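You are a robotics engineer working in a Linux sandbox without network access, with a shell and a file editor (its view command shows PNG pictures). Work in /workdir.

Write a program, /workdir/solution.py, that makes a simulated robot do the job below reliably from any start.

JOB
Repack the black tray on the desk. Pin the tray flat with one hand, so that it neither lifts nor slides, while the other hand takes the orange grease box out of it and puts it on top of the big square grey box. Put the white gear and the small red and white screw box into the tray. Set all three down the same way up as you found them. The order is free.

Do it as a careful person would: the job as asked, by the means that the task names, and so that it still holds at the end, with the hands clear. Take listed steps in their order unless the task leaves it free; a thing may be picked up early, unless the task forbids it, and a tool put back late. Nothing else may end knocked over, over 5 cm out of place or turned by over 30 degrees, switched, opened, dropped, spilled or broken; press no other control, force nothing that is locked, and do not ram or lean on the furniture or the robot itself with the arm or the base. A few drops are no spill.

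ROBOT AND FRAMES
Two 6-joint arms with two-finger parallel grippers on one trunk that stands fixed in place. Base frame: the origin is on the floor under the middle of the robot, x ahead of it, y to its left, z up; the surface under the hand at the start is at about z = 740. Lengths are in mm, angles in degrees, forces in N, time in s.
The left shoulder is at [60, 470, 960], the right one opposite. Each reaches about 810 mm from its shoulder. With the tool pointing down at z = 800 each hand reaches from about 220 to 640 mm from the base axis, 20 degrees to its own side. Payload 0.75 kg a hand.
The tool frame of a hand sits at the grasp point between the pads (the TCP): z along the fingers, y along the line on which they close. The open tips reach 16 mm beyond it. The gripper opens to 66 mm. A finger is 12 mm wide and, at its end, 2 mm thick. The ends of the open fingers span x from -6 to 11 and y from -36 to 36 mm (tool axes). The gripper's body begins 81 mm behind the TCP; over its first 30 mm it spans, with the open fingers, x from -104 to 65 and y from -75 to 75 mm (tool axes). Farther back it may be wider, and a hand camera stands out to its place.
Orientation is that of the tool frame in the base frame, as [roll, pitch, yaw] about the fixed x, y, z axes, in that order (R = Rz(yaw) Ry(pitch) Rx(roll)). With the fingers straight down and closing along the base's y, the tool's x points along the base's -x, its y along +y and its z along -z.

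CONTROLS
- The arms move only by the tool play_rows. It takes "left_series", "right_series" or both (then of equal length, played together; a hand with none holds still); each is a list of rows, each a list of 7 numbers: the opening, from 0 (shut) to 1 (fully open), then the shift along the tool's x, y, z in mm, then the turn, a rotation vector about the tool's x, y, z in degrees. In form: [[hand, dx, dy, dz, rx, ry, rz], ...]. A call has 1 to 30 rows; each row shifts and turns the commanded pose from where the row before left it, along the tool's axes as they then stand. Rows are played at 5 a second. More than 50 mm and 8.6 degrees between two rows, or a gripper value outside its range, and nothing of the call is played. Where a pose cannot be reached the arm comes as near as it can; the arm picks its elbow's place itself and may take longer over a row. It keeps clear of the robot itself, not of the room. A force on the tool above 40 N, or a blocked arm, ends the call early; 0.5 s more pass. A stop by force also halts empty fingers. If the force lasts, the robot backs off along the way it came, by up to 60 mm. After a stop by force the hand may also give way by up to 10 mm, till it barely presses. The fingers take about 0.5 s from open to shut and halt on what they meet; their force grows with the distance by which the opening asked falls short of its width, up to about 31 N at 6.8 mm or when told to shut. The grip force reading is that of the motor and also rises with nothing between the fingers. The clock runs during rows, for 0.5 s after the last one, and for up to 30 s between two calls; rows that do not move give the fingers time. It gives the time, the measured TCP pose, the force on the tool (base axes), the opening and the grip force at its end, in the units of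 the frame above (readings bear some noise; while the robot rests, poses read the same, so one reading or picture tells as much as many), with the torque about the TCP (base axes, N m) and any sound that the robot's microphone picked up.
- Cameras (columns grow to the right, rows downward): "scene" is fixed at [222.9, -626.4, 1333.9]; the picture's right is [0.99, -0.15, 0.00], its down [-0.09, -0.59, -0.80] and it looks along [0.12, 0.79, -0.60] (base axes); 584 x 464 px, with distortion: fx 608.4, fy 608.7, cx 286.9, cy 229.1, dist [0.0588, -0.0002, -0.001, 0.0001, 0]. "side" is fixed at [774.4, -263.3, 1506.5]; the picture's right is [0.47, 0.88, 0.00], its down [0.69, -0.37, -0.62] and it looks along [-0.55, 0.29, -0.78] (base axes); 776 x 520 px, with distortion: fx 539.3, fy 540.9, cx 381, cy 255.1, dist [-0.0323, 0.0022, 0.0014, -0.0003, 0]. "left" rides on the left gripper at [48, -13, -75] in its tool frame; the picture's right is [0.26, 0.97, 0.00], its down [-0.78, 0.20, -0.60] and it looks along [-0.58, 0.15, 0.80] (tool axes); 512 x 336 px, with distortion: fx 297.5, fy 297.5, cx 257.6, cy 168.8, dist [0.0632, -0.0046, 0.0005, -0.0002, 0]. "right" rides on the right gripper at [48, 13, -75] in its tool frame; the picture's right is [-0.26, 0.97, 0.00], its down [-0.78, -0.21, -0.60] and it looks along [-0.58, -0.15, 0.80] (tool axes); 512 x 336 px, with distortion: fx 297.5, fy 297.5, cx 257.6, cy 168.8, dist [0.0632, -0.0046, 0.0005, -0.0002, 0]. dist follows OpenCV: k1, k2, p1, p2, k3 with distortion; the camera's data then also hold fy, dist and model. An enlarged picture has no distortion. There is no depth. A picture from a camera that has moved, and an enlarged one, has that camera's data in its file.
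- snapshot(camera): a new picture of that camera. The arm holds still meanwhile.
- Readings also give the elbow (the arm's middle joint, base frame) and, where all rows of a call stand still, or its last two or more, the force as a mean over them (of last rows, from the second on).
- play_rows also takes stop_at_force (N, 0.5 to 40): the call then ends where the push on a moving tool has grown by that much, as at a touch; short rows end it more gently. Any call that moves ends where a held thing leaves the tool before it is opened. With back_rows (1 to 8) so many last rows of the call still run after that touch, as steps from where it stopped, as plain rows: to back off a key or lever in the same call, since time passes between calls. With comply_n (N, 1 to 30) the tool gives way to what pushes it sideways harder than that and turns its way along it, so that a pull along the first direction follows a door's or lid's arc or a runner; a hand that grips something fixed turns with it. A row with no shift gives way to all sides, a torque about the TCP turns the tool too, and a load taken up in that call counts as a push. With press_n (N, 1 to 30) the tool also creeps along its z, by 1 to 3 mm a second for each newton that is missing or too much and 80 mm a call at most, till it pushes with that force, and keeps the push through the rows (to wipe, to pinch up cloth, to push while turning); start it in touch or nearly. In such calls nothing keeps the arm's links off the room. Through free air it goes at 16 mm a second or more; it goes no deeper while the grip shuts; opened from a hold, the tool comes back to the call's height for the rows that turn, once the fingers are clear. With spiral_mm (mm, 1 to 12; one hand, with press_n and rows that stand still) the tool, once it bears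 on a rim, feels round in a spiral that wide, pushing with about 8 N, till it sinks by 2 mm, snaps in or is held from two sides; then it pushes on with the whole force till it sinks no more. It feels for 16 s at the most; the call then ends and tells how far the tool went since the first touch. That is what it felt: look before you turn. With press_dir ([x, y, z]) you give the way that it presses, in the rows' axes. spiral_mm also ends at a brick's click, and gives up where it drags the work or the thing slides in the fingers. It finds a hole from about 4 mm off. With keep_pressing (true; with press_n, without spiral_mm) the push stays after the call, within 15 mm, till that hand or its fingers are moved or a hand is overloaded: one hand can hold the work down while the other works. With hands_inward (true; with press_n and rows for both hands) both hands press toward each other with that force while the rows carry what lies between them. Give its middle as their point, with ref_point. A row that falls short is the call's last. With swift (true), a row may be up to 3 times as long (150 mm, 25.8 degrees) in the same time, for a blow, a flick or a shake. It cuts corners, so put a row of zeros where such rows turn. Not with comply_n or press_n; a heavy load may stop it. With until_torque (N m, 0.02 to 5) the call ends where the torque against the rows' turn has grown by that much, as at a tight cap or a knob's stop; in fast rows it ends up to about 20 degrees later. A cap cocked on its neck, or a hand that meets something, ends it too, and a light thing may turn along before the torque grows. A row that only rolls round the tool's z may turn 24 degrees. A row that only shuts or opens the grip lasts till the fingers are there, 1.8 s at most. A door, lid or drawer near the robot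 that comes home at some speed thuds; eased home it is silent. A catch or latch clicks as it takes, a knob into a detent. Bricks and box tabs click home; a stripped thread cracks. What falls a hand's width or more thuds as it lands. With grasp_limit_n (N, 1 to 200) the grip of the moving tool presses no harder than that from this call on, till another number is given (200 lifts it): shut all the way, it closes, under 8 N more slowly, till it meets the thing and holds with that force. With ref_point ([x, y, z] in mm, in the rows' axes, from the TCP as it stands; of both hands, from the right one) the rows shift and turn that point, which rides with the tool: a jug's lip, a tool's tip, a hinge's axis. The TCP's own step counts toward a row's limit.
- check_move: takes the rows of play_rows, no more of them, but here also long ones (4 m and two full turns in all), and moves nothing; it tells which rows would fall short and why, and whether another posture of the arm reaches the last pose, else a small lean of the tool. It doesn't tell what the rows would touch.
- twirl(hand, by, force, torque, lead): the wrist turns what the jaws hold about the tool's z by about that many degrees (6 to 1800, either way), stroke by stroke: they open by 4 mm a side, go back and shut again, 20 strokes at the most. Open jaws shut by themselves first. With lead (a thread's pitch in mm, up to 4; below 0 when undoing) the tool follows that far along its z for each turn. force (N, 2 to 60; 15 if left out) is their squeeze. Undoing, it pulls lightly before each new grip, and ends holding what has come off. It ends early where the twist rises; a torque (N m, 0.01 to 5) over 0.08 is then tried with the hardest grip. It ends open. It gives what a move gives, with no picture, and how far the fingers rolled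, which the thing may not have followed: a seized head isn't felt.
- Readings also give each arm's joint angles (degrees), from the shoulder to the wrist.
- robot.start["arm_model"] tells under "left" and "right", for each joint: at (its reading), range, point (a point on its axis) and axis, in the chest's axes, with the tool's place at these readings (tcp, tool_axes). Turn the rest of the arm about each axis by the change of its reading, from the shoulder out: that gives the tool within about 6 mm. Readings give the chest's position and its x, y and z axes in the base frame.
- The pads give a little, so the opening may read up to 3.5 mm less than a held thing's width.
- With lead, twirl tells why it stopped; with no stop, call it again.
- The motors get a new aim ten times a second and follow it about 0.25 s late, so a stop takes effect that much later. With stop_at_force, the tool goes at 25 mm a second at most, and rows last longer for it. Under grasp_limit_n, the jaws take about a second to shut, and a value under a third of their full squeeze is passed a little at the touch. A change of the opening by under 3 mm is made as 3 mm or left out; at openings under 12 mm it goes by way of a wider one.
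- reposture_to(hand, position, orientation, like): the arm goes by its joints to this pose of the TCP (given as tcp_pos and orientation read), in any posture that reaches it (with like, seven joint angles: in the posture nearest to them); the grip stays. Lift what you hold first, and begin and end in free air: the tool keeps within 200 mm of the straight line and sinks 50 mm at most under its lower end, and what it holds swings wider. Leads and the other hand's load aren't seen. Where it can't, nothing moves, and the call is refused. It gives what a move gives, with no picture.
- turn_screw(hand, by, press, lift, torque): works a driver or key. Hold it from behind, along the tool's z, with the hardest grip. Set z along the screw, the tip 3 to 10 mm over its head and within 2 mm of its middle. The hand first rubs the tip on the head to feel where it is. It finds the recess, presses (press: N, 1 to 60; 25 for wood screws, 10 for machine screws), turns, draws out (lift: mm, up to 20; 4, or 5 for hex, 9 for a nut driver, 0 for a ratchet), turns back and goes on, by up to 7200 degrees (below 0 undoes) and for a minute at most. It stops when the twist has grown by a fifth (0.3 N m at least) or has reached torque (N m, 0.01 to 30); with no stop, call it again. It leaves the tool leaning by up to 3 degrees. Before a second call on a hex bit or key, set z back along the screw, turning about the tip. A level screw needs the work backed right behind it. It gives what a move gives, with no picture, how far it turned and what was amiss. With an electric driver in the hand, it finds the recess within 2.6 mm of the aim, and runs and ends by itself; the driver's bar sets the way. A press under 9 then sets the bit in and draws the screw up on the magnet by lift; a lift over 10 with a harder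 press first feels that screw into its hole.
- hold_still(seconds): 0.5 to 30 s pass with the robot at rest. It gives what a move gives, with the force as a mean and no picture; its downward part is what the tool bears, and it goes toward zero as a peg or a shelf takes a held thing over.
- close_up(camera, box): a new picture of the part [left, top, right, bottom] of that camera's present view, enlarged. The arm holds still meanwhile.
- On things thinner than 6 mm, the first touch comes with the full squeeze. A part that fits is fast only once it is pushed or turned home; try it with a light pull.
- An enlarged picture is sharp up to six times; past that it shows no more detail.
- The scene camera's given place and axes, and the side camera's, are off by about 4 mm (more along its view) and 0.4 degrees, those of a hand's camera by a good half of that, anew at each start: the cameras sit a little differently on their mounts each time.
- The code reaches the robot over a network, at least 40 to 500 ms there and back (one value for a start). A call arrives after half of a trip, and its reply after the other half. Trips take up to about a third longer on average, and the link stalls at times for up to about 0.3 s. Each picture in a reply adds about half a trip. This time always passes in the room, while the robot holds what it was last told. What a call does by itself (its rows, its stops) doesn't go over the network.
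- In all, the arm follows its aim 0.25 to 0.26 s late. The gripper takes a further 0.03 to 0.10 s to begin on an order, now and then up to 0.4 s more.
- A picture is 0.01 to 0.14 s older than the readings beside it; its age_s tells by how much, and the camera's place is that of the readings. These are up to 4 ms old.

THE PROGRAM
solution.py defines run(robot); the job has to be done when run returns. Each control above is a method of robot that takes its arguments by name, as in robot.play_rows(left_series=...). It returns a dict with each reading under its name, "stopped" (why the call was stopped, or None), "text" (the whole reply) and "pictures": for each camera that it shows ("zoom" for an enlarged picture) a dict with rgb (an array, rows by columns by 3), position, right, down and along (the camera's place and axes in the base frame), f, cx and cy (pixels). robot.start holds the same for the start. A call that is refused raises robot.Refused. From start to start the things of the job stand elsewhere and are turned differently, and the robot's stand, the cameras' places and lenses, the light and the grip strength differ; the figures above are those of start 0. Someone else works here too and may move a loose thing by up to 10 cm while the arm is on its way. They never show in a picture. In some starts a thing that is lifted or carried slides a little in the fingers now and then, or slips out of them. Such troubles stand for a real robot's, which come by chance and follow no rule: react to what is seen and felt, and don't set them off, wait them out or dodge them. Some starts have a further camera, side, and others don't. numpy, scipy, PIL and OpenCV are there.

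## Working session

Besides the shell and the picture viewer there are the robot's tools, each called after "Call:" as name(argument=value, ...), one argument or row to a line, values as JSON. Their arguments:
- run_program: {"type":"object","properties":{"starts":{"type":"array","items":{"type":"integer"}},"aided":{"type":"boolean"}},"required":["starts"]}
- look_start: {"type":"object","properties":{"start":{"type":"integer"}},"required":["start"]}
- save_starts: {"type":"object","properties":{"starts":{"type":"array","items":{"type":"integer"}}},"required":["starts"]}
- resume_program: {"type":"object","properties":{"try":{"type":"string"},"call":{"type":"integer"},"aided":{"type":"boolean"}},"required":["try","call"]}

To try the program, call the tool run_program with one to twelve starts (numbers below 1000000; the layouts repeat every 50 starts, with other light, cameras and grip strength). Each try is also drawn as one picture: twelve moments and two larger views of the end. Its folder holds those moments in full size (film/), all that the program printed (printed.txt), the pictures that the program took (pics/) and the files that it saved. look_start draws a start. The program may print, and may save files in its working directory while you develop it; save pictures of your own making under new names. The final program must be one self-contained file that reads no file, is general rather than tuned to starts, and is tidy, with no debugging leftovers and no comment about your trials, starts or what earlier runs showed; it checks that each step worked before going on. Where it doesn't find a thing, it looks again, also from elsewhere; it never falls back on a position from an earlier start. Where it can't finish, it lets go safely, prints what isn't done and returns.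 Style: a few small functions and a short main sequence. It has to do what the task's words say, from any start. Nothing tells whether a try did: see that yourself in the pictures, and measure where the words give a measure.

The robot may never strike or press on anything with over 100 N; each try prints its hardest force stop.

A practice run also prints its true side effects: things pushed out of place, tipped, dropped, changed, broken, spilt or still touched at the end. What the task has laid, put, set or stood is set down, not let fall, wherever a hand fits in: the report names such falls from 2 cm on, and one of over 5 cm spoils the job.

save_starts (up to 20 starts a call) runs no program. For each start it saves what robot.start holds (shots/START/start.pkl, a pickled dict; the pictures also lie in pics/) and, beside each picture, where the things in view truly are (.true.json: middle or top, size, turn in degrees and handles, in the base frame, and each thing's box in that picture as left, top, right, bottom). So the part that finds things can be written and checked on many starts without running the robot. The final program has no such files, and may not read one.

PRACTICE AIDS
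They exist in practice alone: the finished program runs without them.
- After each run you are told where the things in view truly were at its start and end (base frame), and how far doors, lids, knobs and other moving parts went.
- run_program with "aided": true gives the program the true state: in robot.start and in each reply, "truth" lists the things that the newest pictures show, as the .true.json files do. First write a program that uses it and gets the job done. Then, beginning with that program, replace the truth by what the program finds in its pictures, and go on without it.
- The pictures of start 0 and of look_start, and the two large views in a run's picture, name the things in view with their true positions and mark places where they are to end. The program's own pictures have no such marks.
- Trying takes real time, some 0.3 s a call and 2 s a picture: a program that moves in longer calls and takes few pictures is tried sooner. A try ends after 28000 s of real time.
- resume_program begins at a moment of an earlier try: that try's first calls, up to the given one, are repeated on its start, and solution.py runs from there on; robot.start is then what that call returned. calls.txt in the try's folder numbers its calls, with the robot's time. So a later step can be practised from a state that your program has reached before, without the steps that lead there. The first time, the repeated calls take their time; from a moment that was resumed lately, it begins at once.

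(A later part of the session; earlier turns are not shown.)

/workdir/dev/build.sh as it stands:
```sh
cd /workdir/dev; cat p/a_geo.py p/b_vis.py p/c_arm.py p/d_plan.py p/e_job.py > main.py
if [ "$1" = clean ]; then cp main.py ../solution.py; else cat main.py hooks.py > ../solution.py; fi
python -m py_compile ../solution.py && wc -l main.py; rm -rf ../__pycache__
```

```bash
cd /workdir/dev; sh build.sh; wc -l p/*.py; cat p/a_geo.py p/c_arm.py
```

```text
1034 main.py
  158 p/a_geo.py
  294 p/b_vis.py
  165 p/c_arm.py
  167 p/d_plan.py
  250 p/e_job.py
 1034 total
"""Repack the tray: pin it, move the grease box onto the grey box, put the gear and the screw box in.

Lengths are in mm, angles in degrees. A pose of a hand is [x, y, z, heading, lean, tilt]: the
fingers hang down, close across the heading, and swing toward the heading by the tilt.
"""
from copy import copy, deepcopy
from dataclasses import dataclass, replace
from functools import cached_property

import cv2
import numpy as np
from scipy.spatial.distance import cdist
from scipy.spatial.transform import Rotation

DESK = 740.
OPEN = 66.
TIPS = 16.      # beyond the TCP
UP = np.array([0, 0, 1., 0, 0, 0])
CROSS = {name: np.cross(np.eye(3), axis) for name, axis in zip('XYZ', np.eye(3))}


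class Setback(Exception):
    """A step did not work."""


# ---------------------------------------------------------------- shapes

def rot(axes, *angles):
    """Rotation matrices for turns about the named axes in a row; the angles may be arrays."""
    R = np.eye(3)
    for axis, angle in zip(axes, angles):
        K, a = CROSS[axis], np.radians(angle)[..., None, None]
        R = R @ (np.eye(3) + np.sin(a) * K + (1 - np.cos(a)) * (K @ K))
    return R


def tool_axes(pose):
    return rot('ZXY', pose[..., 3], pose[..., 4], 180 - pose[..., 5])


def pose_of(tcp, axes):
    heading, lean, pitch = Rotation.from_matrix(axes.reshape(-1, 3, 3)).as_euler('ZXY', degrees=True).T.reshape(3, *tcp.shape[:-1])
    return np.concatenate([tcp, np.stack([heading, lean, wrap(180 - pitch)], -1)], -1)


def wrap(angle, period=360):
    return (angle + period / 2) % period - period / 2


def grid(*values):
    """All combinations of the values, one to a row."""
    return np.stack(np.meshgrid(*values, indexing='ij'), -1).reshape(-1, len(values)).astype(float)


@dataclass(frozen=True)
class Block:
    """A prism with rounded corners, hollow if it has a wall. Its own axes start in the middle of its foot."""
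    size: tuple
    x: float = 0.
    y: float = 0.
    foot: float = DESK
    yaw: float = 0.
    corner: float = 0.
    wall: float = 0.
    name: str = ''
    lean: float = 0.
    tilt: float = 0.

    @cached_property
    def axes(self):
        return rot('ZXY', self.yaw, self.lean, self.tilt)

    @property
    def origin(self):
        return np.array([self.x, self.y, self.foot])

    @property
    def top(self):
        return self.foot + self.size[2]

    @property
    def seat(self):
        """The height at which things stand in or on it."""
        return self.foot + (self.wall or self.size[2])

    def place(self, points):
        return points @ self.axes.T + self.origin

    def local(self, points):
        return (points - self.origin) @ self.axes

    def place_hand(self, holds):
        return pose_of(self.place(holds[..., :3]), self.axes @ tool_axes(holds))

    def local_hand(self, poses):
        return pose_of(self.local(poses[..., :3]), self.axes.T @ tool_axes(poses))

    def held_at(self, pose, hold):
        """Where it is when a hand at this pose has this hold on it."""
        axes = tool_axes(pose) @ tool_axes(hold).T
        yaw, lean, tilt = Rotation.from_matrix(axes).as_euler('ZXY', degrees=True)
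        x, y, foot = pose[:3] - axes @ hold[:3]
        return replace(self, x=x, y=y, foot=foot, yaw=yaw, lean=lean, tilt=tilt)

    def corners(self):
        return grid([-.5, 0, .5], [-.5, 0, .5], [0, 1]) * self.size

    def margin(self, q):
        """How far points in its own axes lie outside its footprint."""
        u, v = (np.abs(q[..., k]) - self.size[k] / 2 + self.corner for k in range(2))
        return np.hypot(np.maximum(u, 0), np.maximum(v, 0)) + np.minimum(np.maximum(u, v), 0) - self.corner

    def outside(self, points):
        return self.margin(self.local(points))

    def distance(self, points):
        q = self.local(points)
        u = np.abs(self.margin(q) + self.wall / 2) - self.wall / 2 if self.wall else self.margin(q)
        v = np.maximum(-q[..., 2], q[..., 2] - self.size[2])
        return np.hypot(np.maximum(u, 0), np.maximum(v, 0)) + np.minimum(np.maximum(u, v), 0)


@dataclass
class Balls:
    centres: np.ndarray
    radii: np.ndarray
    name: str = 'arm'

    def grown(self, margin):
        return replace(self, radii=self.radii + margin)

    def distance(self, p):
        radii = np.broadcast_to(self.radii, self.centres.shape[:-1]).ravel()
        return (cdist(p.reshape(-1, 3), self.centres.reshape(-1, 3)) - radii).min(1).reshape(p.shape[:-1])


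TRAY, GREASE, GREY, SCREWS, GEAR = 'tray', 'grease box', 'grey box', 'screw box', 'gear'
SHAPES = {TRAY: Block((195, 170, 32), corner=10, wall=4, name=TRAY),
          GREASE: Block((40, 100, 34), foot=DESK + 4, name=GREASE),
          GREY: Block((115, 115, 40), name=GREY),
          SCREWS: Block((70, 50, 25), foot=DESK + 3, name=SCREWS),
          GEAR: Block((52, 52, 12), foot=DESK + 3, corner=26, name=GEAR)}


def furniture(tray):
    """Zones to keep out of. The robot's stand varies, so most are measured from the tray."""
    def zone(x0, x1, y0, y1, top, corner=0, foot=DESK):
        return Block((x1 - x0, y1 - y0, top - foot), tray.x + (x0 + x1) / 2, tray.y + (y0 + y1) / 2, foot, 0, corner)
    return [Block((3000, 3000, 100), foot=DESK - 100),                  # desk
            Block((440, 1230, 55), -35, 0, 780),                        # the robot's platform
            zone(-58, 330, 125, 470, 1300),                             # printer
            zone(-95, -45, 155, 190, 1110, foot=980),                   # its handle
            zone(-75, 345, 108, 480, 785),                              # its plinth
            zone(107, 313, -140, 66, 905, 103),                         # whisky stand
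            zone(150, 270, -97, 23, 1130, 60),                          # decanter
            zone(-190, -20, -508, -338, 960, 85),                       # plush cat: head,
            zone(-200, 75, -1000, -358, 900, 80),                       # body
            zone(-250, -145, -443, -318, 790, 40)]                      # and paw


# ---------------------------------------------------------------- arms

UPPER_ARM, FOREARM, TOOL, ELBOW_KINK = 305.85, 300., 200., 11.23
JOINT_RANGE = np.array([[-30, -70, 24, -160, 5, -172], [130, 70, 160, 160, 124, 172]])
DEAD_BAND = np.array([.15, 1.15, .45, .17, .22, .17])      # how far each joint trails its command
BLOCKED = 12.                                               # the risk of a pose that hits something
STILL = [[0.] * 6]


def steps(tcp, axes):
    """The shifts and turns, in the tool's axes, from each pose to the next."""
    back = np.swapaxes(axes[:-1], 1, 2)
    return (back @ np.diff(tcp, axis=0)[..., None])[..., 0], Rotation.from_matrix(back @ axes[1:]).as_rotvec(degrees=True)


class Arm:
    def __init__(self, robot, world, name):
        self.robot, self.world, self.name = robot, world, name
        self.side = 1 if name == 'right' else -1
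        self.shoulder = np.array([60., -470 * self.side, 960])
        self.slack, self.opening = np.zeros(6), OPEN
        self.held = self.hold = None       # the thing in the fingers, as it stood, and the hand's pose in that thing's axes
        self.note(robot.start)

    def note(self, reply):
        """Take in the readings."""
        self.width = reply[self.name + '_gripper_width']
        axes = Rotation.from_euler('xyz', reply[self.name + '_orientation'], degrees=True).as_matrix()
        self.q = self.inverse(np.array(reply[self.name + '_tcp_pos']), axes)

    def forward(self, q):
        """The TCP, the tool's axes and the elbow at these joint angles."""
        waist, shoulder, elbow, roll, pitch, spin = np.moveaxis(q, -1, 0)
        joint = self.shoulder + UPPER_ARM * rot('ZY', self.side * waist, shoulder + ELBOW_KINK)[..., 2]
        forearm = rot('ZY', self.side * waist, shoulder + elbow)
        axes = forearm @ rot('ZYZ', self.side * roll, pitch, self.side * spin)
        return joint + FOREARM * forearm[..., 2] + TOOL * axes[..., 2], axes, joint

    def inverse(self, tcp, axes):
        def acos(c):
            return np.degrees(np.arccos(np.clip(c, -1, 1)))

        def atan(y, x):
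            return self.side * np.degrees(np.arctan2(y, x))
        wrist = tcp - TOOL * axes[..., 2] - self.shoulder
        d = np.linalg.norm(wrist, axis=-1)
        waist = atan(wrist[..., 1], wrist[..., 0])
        shoulder = acos(wrist[..., 2] / d) - acos((UPPER_ARM**2 + d**2 - FOREARM**2) / (2 * UPPER_ARM * d)) - ELBOW_KINK
        elbow = acos((d**2 - UPPER_ARM**2 - FOREARM**2) / (2 * UPPER_ARM * FOREARM)) + ELBOW_KINK
        W = rot('YZ', -shoulder - elbow, -self.side * waist) @ axes
        return np.stack([waist, shoulder, elbow, atan(W[..., 1, 2], W[..., 0, 2]), acos(W[..., 2, 2]),
                         atan(W[..., 2, 1], -W[..., 2, 0])], -1)

    def truly(self, q, state=None):
        """The same as forward, with the errors of the readings allowed for."""
        error = self.world.error(self.name, state)
        tcp, axes, elbow = self.forward(q + error[6:12])
        return tcp + error[12:], axes, elbow

    def joints(self, poses):
        """The joint readings at which the hand truly has these poses."""
        error = self.world.error(self.name)
        return self.inverse(poses[..., :3] - error[12:], tool_axes(poses)) - error[6:12]

    def poses(self, q):
        return self.unwound(pose_of(*self.truly(q)[:2]))

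    def pose(self):
        return self.poses(self.q)

    def unwound(self, poses):
        """The same poses with headings between which the wrist can turn."""
        wrist = poses[..., :3] - TOOL * tool_axes(poses)[..., 2] - self.shoulder
        ahead = np.degrees(np.arctan2(wrist[..., 1], wrist[..., 0]))
        poses = poses.copy()
        poses[..., 3] = ahead + wrap(poses[..., 3] - ahead)
        return poses

    def balls(self, poses, width, load=()):
        """Balls that cover the fingers (the first 24), the hand, its load and the arm."""
        hand = [(a * (4 + .07 * s), b * (width / 2 + 1.5 + .18 * s), 16 - s, 1.5 + .18 * s)
                for s, a, b in grid([2, 12, 24, 38, 55, 72], [-1, 1], [-1, 1])]
        hand += [(x, y, -89, 15) for x, y in grid([-11, 7], np.linspace(-62, 62, 6))]
        hand += [(50, 13 * self.side, -82, 13), (30, 13 * self.side, -86, 9), (-88, -10, -117, 27), (-88, 10, -117, 27),
                 (-52, 0, -120, 22), (-12, 0, -122, 32), (0, 0, -160, 34), (0, 0, -205, 42)]
        hand = np.array(hand + [(*point, 0) for point in load])
        centres = poses[..., None, :3] + hand[:, :3] @ np.swapaxes(tool_axes(poses), -1, -2)
        tcp, axes, elbow = self.truly(self.joints(poses))
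        links = [np.linspace(elbow, end, 6, axis=-2) for end in (tcp - TOOL * axes[..., 2], self.shoulder)]
        return Balls(np.concatenate([centres, *links], -2), np.r_[hand[:, 3], 45, 40, 36, 34, 34, 40, [50] * 6])

    def shape(self):
        return self.balls(self.pose(), self.width)

    def risk(self, poses, width, obstacles, load=()):
        """Near 0 for a pose well clear of obstacles and joint limits, 1 for each graze, and steeply more beyond."""
        q = self.joints(poses)
        spare = np.minimum(q - JOINT_RANGE[0], JOINT_RANGE[1] - q).min(-1)
        balls = self.balls(poses[spare > 0], width, load)
        gaps = [1.5 * spare[spare > 0]]
        for obstacle in obstacles:
            gap = obstacle.distance(balls.centres) - balls.radii
            gaps += [gap[:, :12].min(1) + 3, gap[:, 12:].min(1) - 4]
        risk, gaps = 3 * BLOCKED - spare, np.array(gaps)
        risk[spare > 0] = np.where(gaps < 0, 1 - 2 * gaps, np.exp(-np.abs(gaps) / 8)).sum(0)
        return risk

    def send(self, rows, **options):
        for k in range(0, len(rows), 30):
            reply = self.robot.play_rows(**{self.name + '_series': [[self.opening / OPEN, *row] for row in rows[k:k + 30]]}, **options)
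            self.note(reply)
            if reply['stopped']:
                self.slack = np.zeros(6)
                raise Setback(f'the {self.name} hand was stopped: {reply["stopped"]}')

    def move(self, corners, step=25, pressing=False):
        """Go straight from corner to corner."""
        corners = np.vstack([self.pose(), corners])
        self.follow(np.linspace(corners[:-1], corners[1:], 80, axis=1).reshape(-1, 6), step, pressing)

    def follow(self, poses, step, pressing=False):
        """Go along a path at so many mm a row, leading each joint by its dead band."""
        path = self.joints(poses)
        aims = [self.q + self.slack]
        for q, change in zip(path[1:], np.diff(path, axis=0)):
            self.slack = np.clip(self.slack + 8 * change, -DEAD_BAND, DEAD_BAND)
            aims.append(q + self.slack)
        shifts, turns = steps(*self.forward(np.array(aims))[:2])
        rows = np.cumsum(np.r_[0, np.maximum(np.linalg.norm(shifts, axis=1), 4 * np.linalg.norm(turns, axis=1)) / step])
        marks = np.linspace(0, rows[-1], int(rows[-1]) + 2)
        aims = np.array([np.interp(marks, rows, angles) for angles in np.transpose(aims)]).T
        self.world.drift(self.name, min(np.abs(path[-1] - path[0]).max() / 200, .15))
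        self.send(np.hstack(steps(*self.forward(aims)[:2])).tolist() + STILL)
        if pressing:
            self.slack = aims[-1] - self.q

    def sink(self, pose, below=0):
        """Go down to a pose, or so far below it, in short steps. False if the hand is held up before."""
        while (height := self.pose()[2] - pose[2] + below) > 2.5:
            step = min(height, 9)
            self.move(pose + (height - below - step) * UP, 6, pressing=True)
            if step > 6 and height - (self.pose()[2] - pose[2] + below) < step / 3:
                return False
            if step < 6:
                break
        return True

    def rise(self, height):
        """Go straight up by so much; a hand that was pressing down needs more than one go."""
        goal = self.pose() + height * UP
        for _ in range(3):
            if self.pose()[2] < goal[2] - min(8, height / 2):
                self.move(goal, 10)

    def press_down(self, force):
        """Press straight down, and go on pressing until the hand is moved."""
        down = -tool_axes(self.pose())[2]
        self.send(STILL * 3, press_n=force, press_dir=down.tolist(), keep_pressing=True)

    def grip(self, opening):
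        if opening != self.opening:
            self.opening = opening
            self.send(STILL * 3)
```

```bash
cd /workdir/dev; cat p/d_plan.py p/e_job.py
```

```text
# ---------------------------------------------------------------- planning

GRIPS = {GREASE: (40, 50, 18), SCREWS: (50, OPEN, 9), GEAR: (50, OPEN, 1.5)}   # width, opening, height of the tips
BAYS = {SCREWS: 42, GEAR: -42}      # how far left of the tray's middle each is best put
RELAY = Block((220, 64, 3), 345, -25, yaw=-60)     # a strip of the desk that both hands reach
HEADROOM = 16                       # between a carried thing and the edge that it passes over
ELBOW_ROOM = 7                      # kept between the arms on top of the usual margin
LIFT = 45
LET_GO = 10                         # how far the fingers open to release


@dataclass
class Plan:
    risk: float
    arm: Arm = None
    grasp: np.ndarray = None
    landing: np.ndarray = None
    obstacles: list = None
    pin: np.ndarray = None


def by_risk(option):
    return option.risk


def effort(start, end):
    return np.linalg.norm((end - start) * [1, 1, 1, 1.5, 3, 3], axis=-1)


def route(arm, start, goal, obstacles, width, load=()):
    """A path, bent at random until it is clear, and how much riskier it is than its ends.

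    A load goes in straight lines, so that it stays level; an empty hand goes by its joints.
    """
    ends, dice = np.array([start, goal]), np.random.default_rng(0)
    inherent = np.linspace(*arm.risk(ends, width, obstacles, load), 37)
    spread = np.outer([0, 1, 1, 0], [50, 50, 10, 20, 0, 0] if len(load) else [8, 8, 10, 15, 15, 25])
    best = np.linspace(*(ends if len(load) else arm.joints(ends)), 4)
    blend = np.array([np.interp(np.linspace(0, 3, 37), range(4), corner) for corner in np.eye(4)]).T
    for turn, scale in enumerate([0] + [1, .5, 1, .25] * 4):
        corners = best + scale * spread * dice.normal(size=(30 if scale else 1, 4, 6))
        corners[0] = best
        paths = blend @ corners if len(load) else arm.poses(blend @ corners)
        risks, strides = arm.risk(paths, width, obstacles, load), np.abs(np.diff(arm.joints(paths), axis=1))
        extra = (risks - inherent).max(1) + BLOCKED * (strides.max((1, 2)) > 35)
        k = np.argmin(extra + risks.mean(1) + strides.sum((1, 2)) / 500)
        best = corners[k]
        if extra[k] < .15 + turn**2 / 100:
            break
    return paths[k], extra[k]


def grasps(arm, thing):
    """Poses that take a thing across its narrow side, and how awkward each is."""
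    turns = np.arange(0, 360, 30) if thing.corner else np.array([0, 180]) + 90 * (thing.size[1] > thing.size[0])
    slides = [0] if thing.corner else np.linspace(-1, 1, 5) * max(thing.size[:2]) / 5
    leans = {GREASE: np.arange(-20, 21, 5), SCREWS: [-8, 0, 8], GEAR: [0]}[thing.name]
    slide, turn, lean, tilt = grid(slides, turns, leans, np.arange(-28, 43, 7)).T
    axes = rot('ZXY', turn, lean, 180 - tilt)
    tips = np.c_[slide[:, None] * rot('Z', turn)[:, :2, 0], GRIPS[thing.name][2] + 5.5 * np.abs(axes[:, 2, 0])]
    poses = thing.place_hand(np.c_[tips - TIPS * axes[..., 2], turn, lean, tilt])
    return arm.unwound(poses), np.abs(slide) / 150 + np.abs(lean) / 7 + (tilt / 70)**2


def hold_on(thing, grasp):
    """The hand's pose in a thing's axes, once the fingers have shut and squared it."""
    hold = thing.local_hand(grasp)
    square = hold * [1, 1, 1, 1, 0, 1]
    square[:3] += TIPS * (tool_axes(hold) - tool_axes(square))[:, 2]
    return square


def load_of(thing, hold):
    """The corners of a held thing in the tool's axes."""
    return (thing.corners() - hold[:3]) @ tool_axes(hold)


def spots(thing, target, neighbours):
    """Places (x, y, yaw) for a thing in or on the target, and how poor each is."""
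    places = grid(*(np.linspace(-.3, .3, 11) * side for side in target.size[:2]), np.arange(0, 360, 15))
    places = np.c_[target.place(places * [1, 1, 0])[:, :2], places[:, 2] + target.yaw]
    rims = places[:, None] + thing.corners()[::2] * (.85 if thing.corner else 1) @ rot('Z', -places[:, 2])
    gaps = np.min([-target.outside(rims) - target.wall] + [other.outside(rims) for other in neighbours], (0, 2))
    if target.wall:
        return places[gaps > 9], (np.exp((9 - gaps) / 5) + ((places[:, 1] - target.y - BAYS[thing.name]) / 35)**2)[gaps > 9]
    return places[gaps > 2], ((np.hypot(places[:, 0] - target.x, places[:, 1] - target.y) / 40)**2 + (8 - gaps) / 20)[gaps > 2]


def landing(arm, hold, thing, target, obstacles, near, stay=1 / 600):
    """The risk of the best pose in which to set down a held thing, and that pose."""
    places, poor = spots(thing, target, [other for other in obstacles if other.name in SHAPES and other.name != target.name])
    if not len(places):
        return BLOCKED, near
    tcp = rot('Z', places[:, 2]) @ hold[:3] + np.c_[places[:, :2], np.full(len(places), target.seat)]
    poses = arm.unwound(np.c_[tcp, hold[3:] + places[:, 2:] * [1, 0, 0]])
    risk = arm.risk(poses, GRIPS[thing.name][0] + LET_GO, obstacles) + poor + effort(near, poses) * stay
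    return risk.min(), poses[risk.argmin()]


def options(arm, thing, target, obstacles):
    """Ways for an arm to take a thing and set it on the target, as far as the two ends go."""
    poses, risk = grasps(arm, thing)
    risk += arm.risk(poses, GRIPS[thing.name][1], obstacles)
    risk[risk < BLOCKED] += arm.risk(poses[risk < BLOCKED] + LIFT * UP, GRIPS[thing.name][1], obstacles) / 2
    order = np.argsort(risk)[:np.sum(risk < min(risk.min() + 4, BLOCKED))]
    _, kinds = np.unique(poses[order, 5 if thing.corner else 3:].round(), axis=0, return_index=True)
    for k in order[np.sort(kinds)[:8]]:
        more, pose = landing(arm, hold_on(thing, poses[k]), thing, target, obstacles, poses[k])
        yield Plan(risk[k] + more, arm, poses[k], pose, obstacles)


def choose(candidates, thing, target):
    """The least risky plan, once the way between its ends is counted too."""
    best = Plan(BLOCKED)
    for option in sorted(candidates, key=by_risk)[:8]:
        if option.risk + .5 < best.risk:
            load, above = load_of(thing, hold_on(thing, option.grasp)), option.landing + clearance(target) * UP
            option.risk += route(option.arm, option.grasp + LIFT * UP, above, option.obstacles, GRIPS[thing.name][0], load)[1]
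            best = min(best, option, key=by_risk)
    return best


def plan(arms, thing, target, obstacles):
    return choose([option for arm in arms for option in options(arm, thing, target, obstacles)], thing, target)


def clearance(target):
    return max(target.top, DESK + 32) + HEADROOM - target.seat


def pins(arm, tray):
    """Poses with the shut fingers slanting into the tray and resting on its rim, and how unsure each is."""
    wall, along, inset, skew, slant, spin = grid(range(4), np.linspace(-1, 1, 9), [12, 19, 26], range(-60, 61, 20), [50, 60],
                                                 range(-120, 121, 30)).T
    depth, length = np.array(tray.size)[np.array([wall, wall + 1], int) % 2] / 2
    tips = rot('Z', 90 * wall) @ np.c_[inset - depth, along * (length - 14), tray.size[2] + 6 - inset / 3][..., None]
    axes = rot('ZYZ', 90 * wall + skew, 180 - slant, spin)
    return arm.unwound(pose_of(tray.place(tips[..., 0] - TIPS * axes[..., 2]), tray.axes @ axes)), 6 * np.exp(tray.margin(tips[..., 0]) / 8)


def plan_pinned(taker, pinner, thing, target, tray, obstacles):
    """A pose for one arm on the tray's rim, and a plan for the other that keeps clear of it."""
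    poses, risks = pins(pinner, tray)
    around = replace(thing, size=np.add(thing.size, [10, 10, 0]))
    risks += pinner.risk(poses - 10 * UP, 0, [other for other in obstacles if other.name != TRAY] + [around])
    order = np.argsort(risks)[:min(np.sum(risks < BLOCKED / 2), 400)]
    poses, risks = poses[order], risks[order] + pinner.risk(poses[order] + LIFT * UP, 0, obstacles) / 2
    arms = [pinner.balls(pose, 0).grown(ELBOW_ROOM) for pose in poses]
    free = sorted(options(taker, thing, target, obstacles), key=by_risk)
    ends = np.array([[option.grasp, option.grasp + LIFT * UP, option.landing] for option in free]).reshape(-1, 3, 6)
    promise = risks + [(taker.risk(ends, GRIPS[thing.name][1], [arm]).clip(0, [BLOCKED, 6, 3]).sum(1)
                        + [option.risk for option in free]).min(initial=BLOCKED * 9) for arm in arms]
    return choose([replace(option, risk=option.risk + risks[k], pin=poses[k]) for k in np.argsort(promise)[:10]
                   for option in options(taker, thing, target, obstacles + [arms[k]])], thing, target)


def vantage(arm, thing, distance, obstacles):
    """A pose from which the hand's camera sees a thing between and beyond the fingers."""
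    heading, tilt, far = grid(np.arange(-180, 180, 20), [-10, 5, 20], np.array([.8, 1, 1.25]) * distance).T
    poses = np.c_[np.zeros((len(far), 3)), heading, 0 * tilt, tilt]
    seen = [48, 13 * arm.side, -75] + far[:, None] * [-.47, -.12 * arm.side, .87]
    poses[:, :3] = [thing.x, thing.y, thing.top] - (tool_axes(poses) @ seen[..., None])[..., 0]
    poses = arm.unwound(poses)
    risk = arm.risk(poses, OPEN, obstacles) * 3 + effort(arm.pose(), poses) / 600 + np.abs(far / distance - 1) + tilt / 60
    return poses[risk.argmin()]


# ---------------------------------------------------------------- the job

PARKED = {'left': np.array([240., 300, 1020, -50, 0, 0]), 'right': np.array([240., -290, 1020, 50, 0, 0])}
OVERVIEWS = [('left', [260, 90, 940, 0, 0, 5]), ('left', [250, 200, 950, -20, 0, -15]), ('right', [250, -80, 950, 20, 0, -15]),
             ('left', [230, 10, 950, -20, 0, -20]), ('right', [280, -160, 980, 0, 0, 0]), ('right', [270, 20, 940, 40, 0, 5])]
TARGETS = {GREASE: GREY, SCREWS: TRAY, GEAR: TRAY}


class Cell:
    """The robot with its two arms, and what it knows of the desk."""

    def __init__(self, robot):
        self.robot, self.world = robot, World()
        self.room = furniture(Block((), 460, 65))[:2]
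        self.left, self.right = self.arms = [Arm(robot, self.world, name) for name in PARKED]
        self.fixed = [name for name in ('scene', 'side') if name in robot.start['pictures']]
        self.relayed = set()

    def other(self, arm):
        return self.left if arm is self.right else self.right

    def obstacles(self, but=None, arm=None):
        """The furniture, the things but one, and whichever arm is not this one."""
        others = [self.other(arm).shape().grown(ELBOW_ROOM)] if arm else []
        return self.room + self.world.things(but) + others

    def travel(self, arm, goal):
        name, load = (arm.held.name, load_of(arm.held, arm.hold)) if arm.held else (None, ())
        path, risk = route(arm, arm.pose(), goal, self.obstacles(name, arm), arm.width, load)
        if risk > BLOCKED / 2:
            raise Setback(f'no clear way for the {arm.name} hand')
        arm.follow(path, 16 if arm.held else 25)

    def park(self, arm):
        if effort(arm.pose(), PARKED[arm.name]) > 60:
            self.travel(arm, PARKED[arm.name])

    def view(self, camera):
        picture = self.robot.snapshot(camera=camera)['pictures'][camera]
        for arm in self.arms:
            if arm.held:
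                self.world.put(arm.held.held_at(arm.pose(), arm.hold), 10, 10)
        return View(self.world, camera, picture, self.arms)


def draw_back(cell):
    """Bring both hands from wherever they start to their places above the desk's near edge."""
    for arm in cell.arms:
        pose = arm.pose()
        arm.move([np.r_[min(pose[0], 260), pose[1], max(pose[2], 1000), pose[3:]], PARKED[arm.name]])


def views(cell):
    """Pictures of the whole desk: from the fixed cameras, then from the hands in several places."""
    yield from map(cell.view, cell.fixed)
    for name, pose in OVERVIEWS:
        arm = getattr(cell, name)
        cell.park(cell.other(arm))
        cell.travel(arm, np.array(pose, float))
        yield cell.view(name)
        yield cell.view('scene')


def survey(cell, names, pictures):
    """Search pictures for things until all are found. Gives those that are still missing."""
    missing = list(names)
    for view in pictures if missing else ():
        if view.camera in HANDS:
            align(view, but=missing)
        missing = [name for name in missing if not spot(cell, view, name)]
        if not missing:
            break
    return missing


def spot(cell, view, name):
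    """Look for a thing where it was last seen, then all over the desk."""
    world = cell.world
    if name in world.known and recognise(view, world.thing(name), 20 * (name == TRAY)):
        return True
    if not recognise(view, replace(SHAPES[name], x=420, y=60), 330):
        return False
    if name == TRAY and len(cell.room) == 2:
        cell.room = furniture(world.thing(TRAY))
    return True


def find(cell, *names):
    missing = survey(cell, names, views(cell))
    if missing:
        raise Setback('cannot find the ' + ' or the '.join(missing))


def inspect(cell, arm, name):
    """Look at a thing from near by with this hand's camera; search for it if it is gone."""
    for _ in range(2):
        thing = cell.world.thing(name)
        cell.park(cell.other(arm))
        arm.grip(OPEN)
        cell.travel(arm, vantage(arm, thing, 200 + thing.size[0] / 2, cell.obstacles(arm=arm)))
        view = cell.view(arm.name)
        if recognise(view, thing, 130):
            align(view, but=[name])
            return cell.world.thing(name)
        find(cell, name)
    raise Setback(f'the {arm.name} hand cannot see the {name}')


def sight(cell, arm, name):
    """Check with the hand's camera that a thing is about where it was."""
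    view, thing = cell.view(arm.name), cell.world.thing(name)
    if not recognise(view, thing, 0) and not recognise(view, thing, 30):
        raise Setback(f'the {name} is not under the {arm.name} hand')
    return cell.world.thing(name)


def take(cell, arm, thing, grasp):
    """Take the thing, correcting the grasp by what the hand's camera sees on the way down."""
    width, opening, height = GRIPS[thing.name]
    hold, clear = thing.local_hand(grasp), thing.size[2] - height + 5
    arm.grip(opening)
    cell.travel(arm, grasp + (LIFT + 10) * UP)
    for above in (clear + 12, clear):
        thing = sight(cell, arm, thing.name)
        grasp = arm.unwound(thing.place_hand(hold))
        arm.move(grasp + above * UP, 8)
    for _ in range(3):
        if abs((arm.pose() - grasp)[:3] @ tool_axes(grasp * [1, 1, 1, 1, 0, 0])[:, 1]) > (opening - width) / 4:
            arm.move([grasp + (clear + 14) * UP, grasp + clear * UP], 8)
    arm.sink(grasp)
    if arm.pose()[2] > grasp[2] + 6:
        raise Setback(f'the fingers do not get down beside the {thing.name}')
    arm.grip(0)
    if abs(arm.width - width + 2) > 7:
        raise Setback(f'the fingers missed the {thing.name}')
    arm.held, arm.hold = thing, hold_on(thing, grasp + (arm.pose() - grasp) * UP)
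    arm.move(grasp + LIFT * UP, 10)


def set_down(cell, arm, pose, above):
    """Lower the held thing from so far above a pose until it stands, and let go."""
    thing = arm.held
    arm.move([pose + above * UP, pose + 16 * UP], 8)
    if arm.sink(pose, 16):
        raise Setback(f'the {thing.name} finds nothing to stand on')
    if arm.pose()[2] > pose[2] + 22:
        raise Setback(f'something is in the way of the {thing.name}')
    cell.world.put(replace(thing.held_at(pose, arm.hold), lean=0, tilt=0), 8)
    arm.move(arm.pose())
    arm.grip(GRIPS[thing.name][0] + LET_GO)
    arm.held = None
    arm.rise(LIFT + 5)


def transfer(cell, option, thing, target):
    """Carry out a plan, and see where the thing has come to stand."""
    arm, pose, name = option.arm, option.landing, thing.name
    take(cell, arm, thing, option.grasp)
    cell.travel(arm, pose + clearance(target) * UP)
    view = cell.view(arm.name)
    if recognise(view, cell.world.thing(name), 0):
        arm.hold = cell.world.thing(name).local_hand(arm.pose())
    if target.name:
        if target.wall or not recognise(view, target, 0):
            recognise(view, target, 130)
        target = cell.world.thing(target.name)
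    risk, pose = landing(arm, arm.hold, thing, target, cell.obstacles(name, arm), pose, 1 / 30)
    set_down(cell, arm, pose, clearance(target))
    recognise(cell.view(arm.name), cell.world.thing(name), 40)


def pin(cell, arm, pose):
    """Press the tray onto the desk with the shut fingers."""
    arm.grip(0)
    cell.travel(arm, pose + LIFT * UP)
    arm.move(pose + 30 * UP, 8)
    arm.move(pose + 18 * UP, 8)
    arm.press_down(8)
    if abs(arm.pose()[2] - pose[2]) > 22:
        raise Setback('the fingers missed the tray')


def unpack(cell):
    """Pin the tray with the right hand while the left moves the grease box onto the grey box."""
    inspect(cell, cell.left, GREY)
    inspect(cell, cell.right, GREASE)
    grease, grey, tray = (cell.world.thing(name) for name in (GREASE, GREY, TRAY))
    option = plan_pinned(cell.left, cell.right, grease, grey, tray, cell.obstacles(GREASE))
    if not option.arm:
        raise Setback('no room for both hands at the tray')
    pin(cell, cell.right, option.pin)
    transfer(cell, option, grease, grey)
    cell.right.rise(45)
    cell.park(cell.right)


def pack(cell, name):
    """Put a thing into the tray; the right hand first brings it nearer if that is much easier."""
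    option = plan(cell.arms, cell.world.thing(name), cell.world.thing(TRAY), cell.obstacles(name))
    arm, target = (cell.right, RELAY) if option.risk > 2.8 and name not in cell.relayed else (option.arm or cell.left, None)
    thing = inspect(cell, arm, name)
    target = target or cell.world.thing(TRAY)
    option = plan([arm], thing, target, cell.obstacles(name))
    if not option.arm:
        raise Setback(f'no way to move the {name}')
    transfer(cell, option, thing, target)
    if target is RELAY:
        cell.relayed.add(name)


def let_go(cell):
    """After a setback: put back what a hand still holds, and lift both hands clear."""
    for arm in cell.arms:
        if arm.held and arm.width > GRIPS[arm.held.name][0] - 12:
            pose = arm.unwound(arm.held.place_hand(arm.hold))
            arm.rise(20)
            cell.travel(arm, pose + LIFT * UP)
            set_down(cell, arm, pose, LIFT)
        elif arm.held:
            below = arm.held.held_at(arm.pose(), arm.hold)
            cell.world.put(replace(SHAPES[below.name], x=below.x, y=below.y, yaw=below.yaw), 40)
            arm.held = None
        elif arm.width > 10:
            arm.grip(max(arm.opening, min(arm.width + LET_GO, OPEN)))
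        arm.rise(np.clip(860 - arm.pose()[2], 0, 70))


def in_place(world, name):
    thing, target = world.thing(name), world.thing(TARGETS[name])
    return thing.axes[2, 2] > .99 and abs(thing.foot - target.seat) < 6 and target.outside(thing.origin) < -20


def run(robot):
    cell = Cell(robot)
    missing = survey(cell, [GREY, SCREWS, GREASE, GEAR, TRAY], map(cell.view, cell.fixed))
    draw_back(cell)
    find(cell, *missing)
    for attempt in range(7):
        todo = [name for name in TARGETS if not in_place(cell.world, name)]
        if not todo:
            break
        try:
            unpack(cell) if todo[0] == GREASE else pack(cell, todo[0])
        except (Setback, robot.Refused) as setback:
            print(setback)
            let_go(cell)
    for arm in cell.arms:
        cell.park(arm)
```

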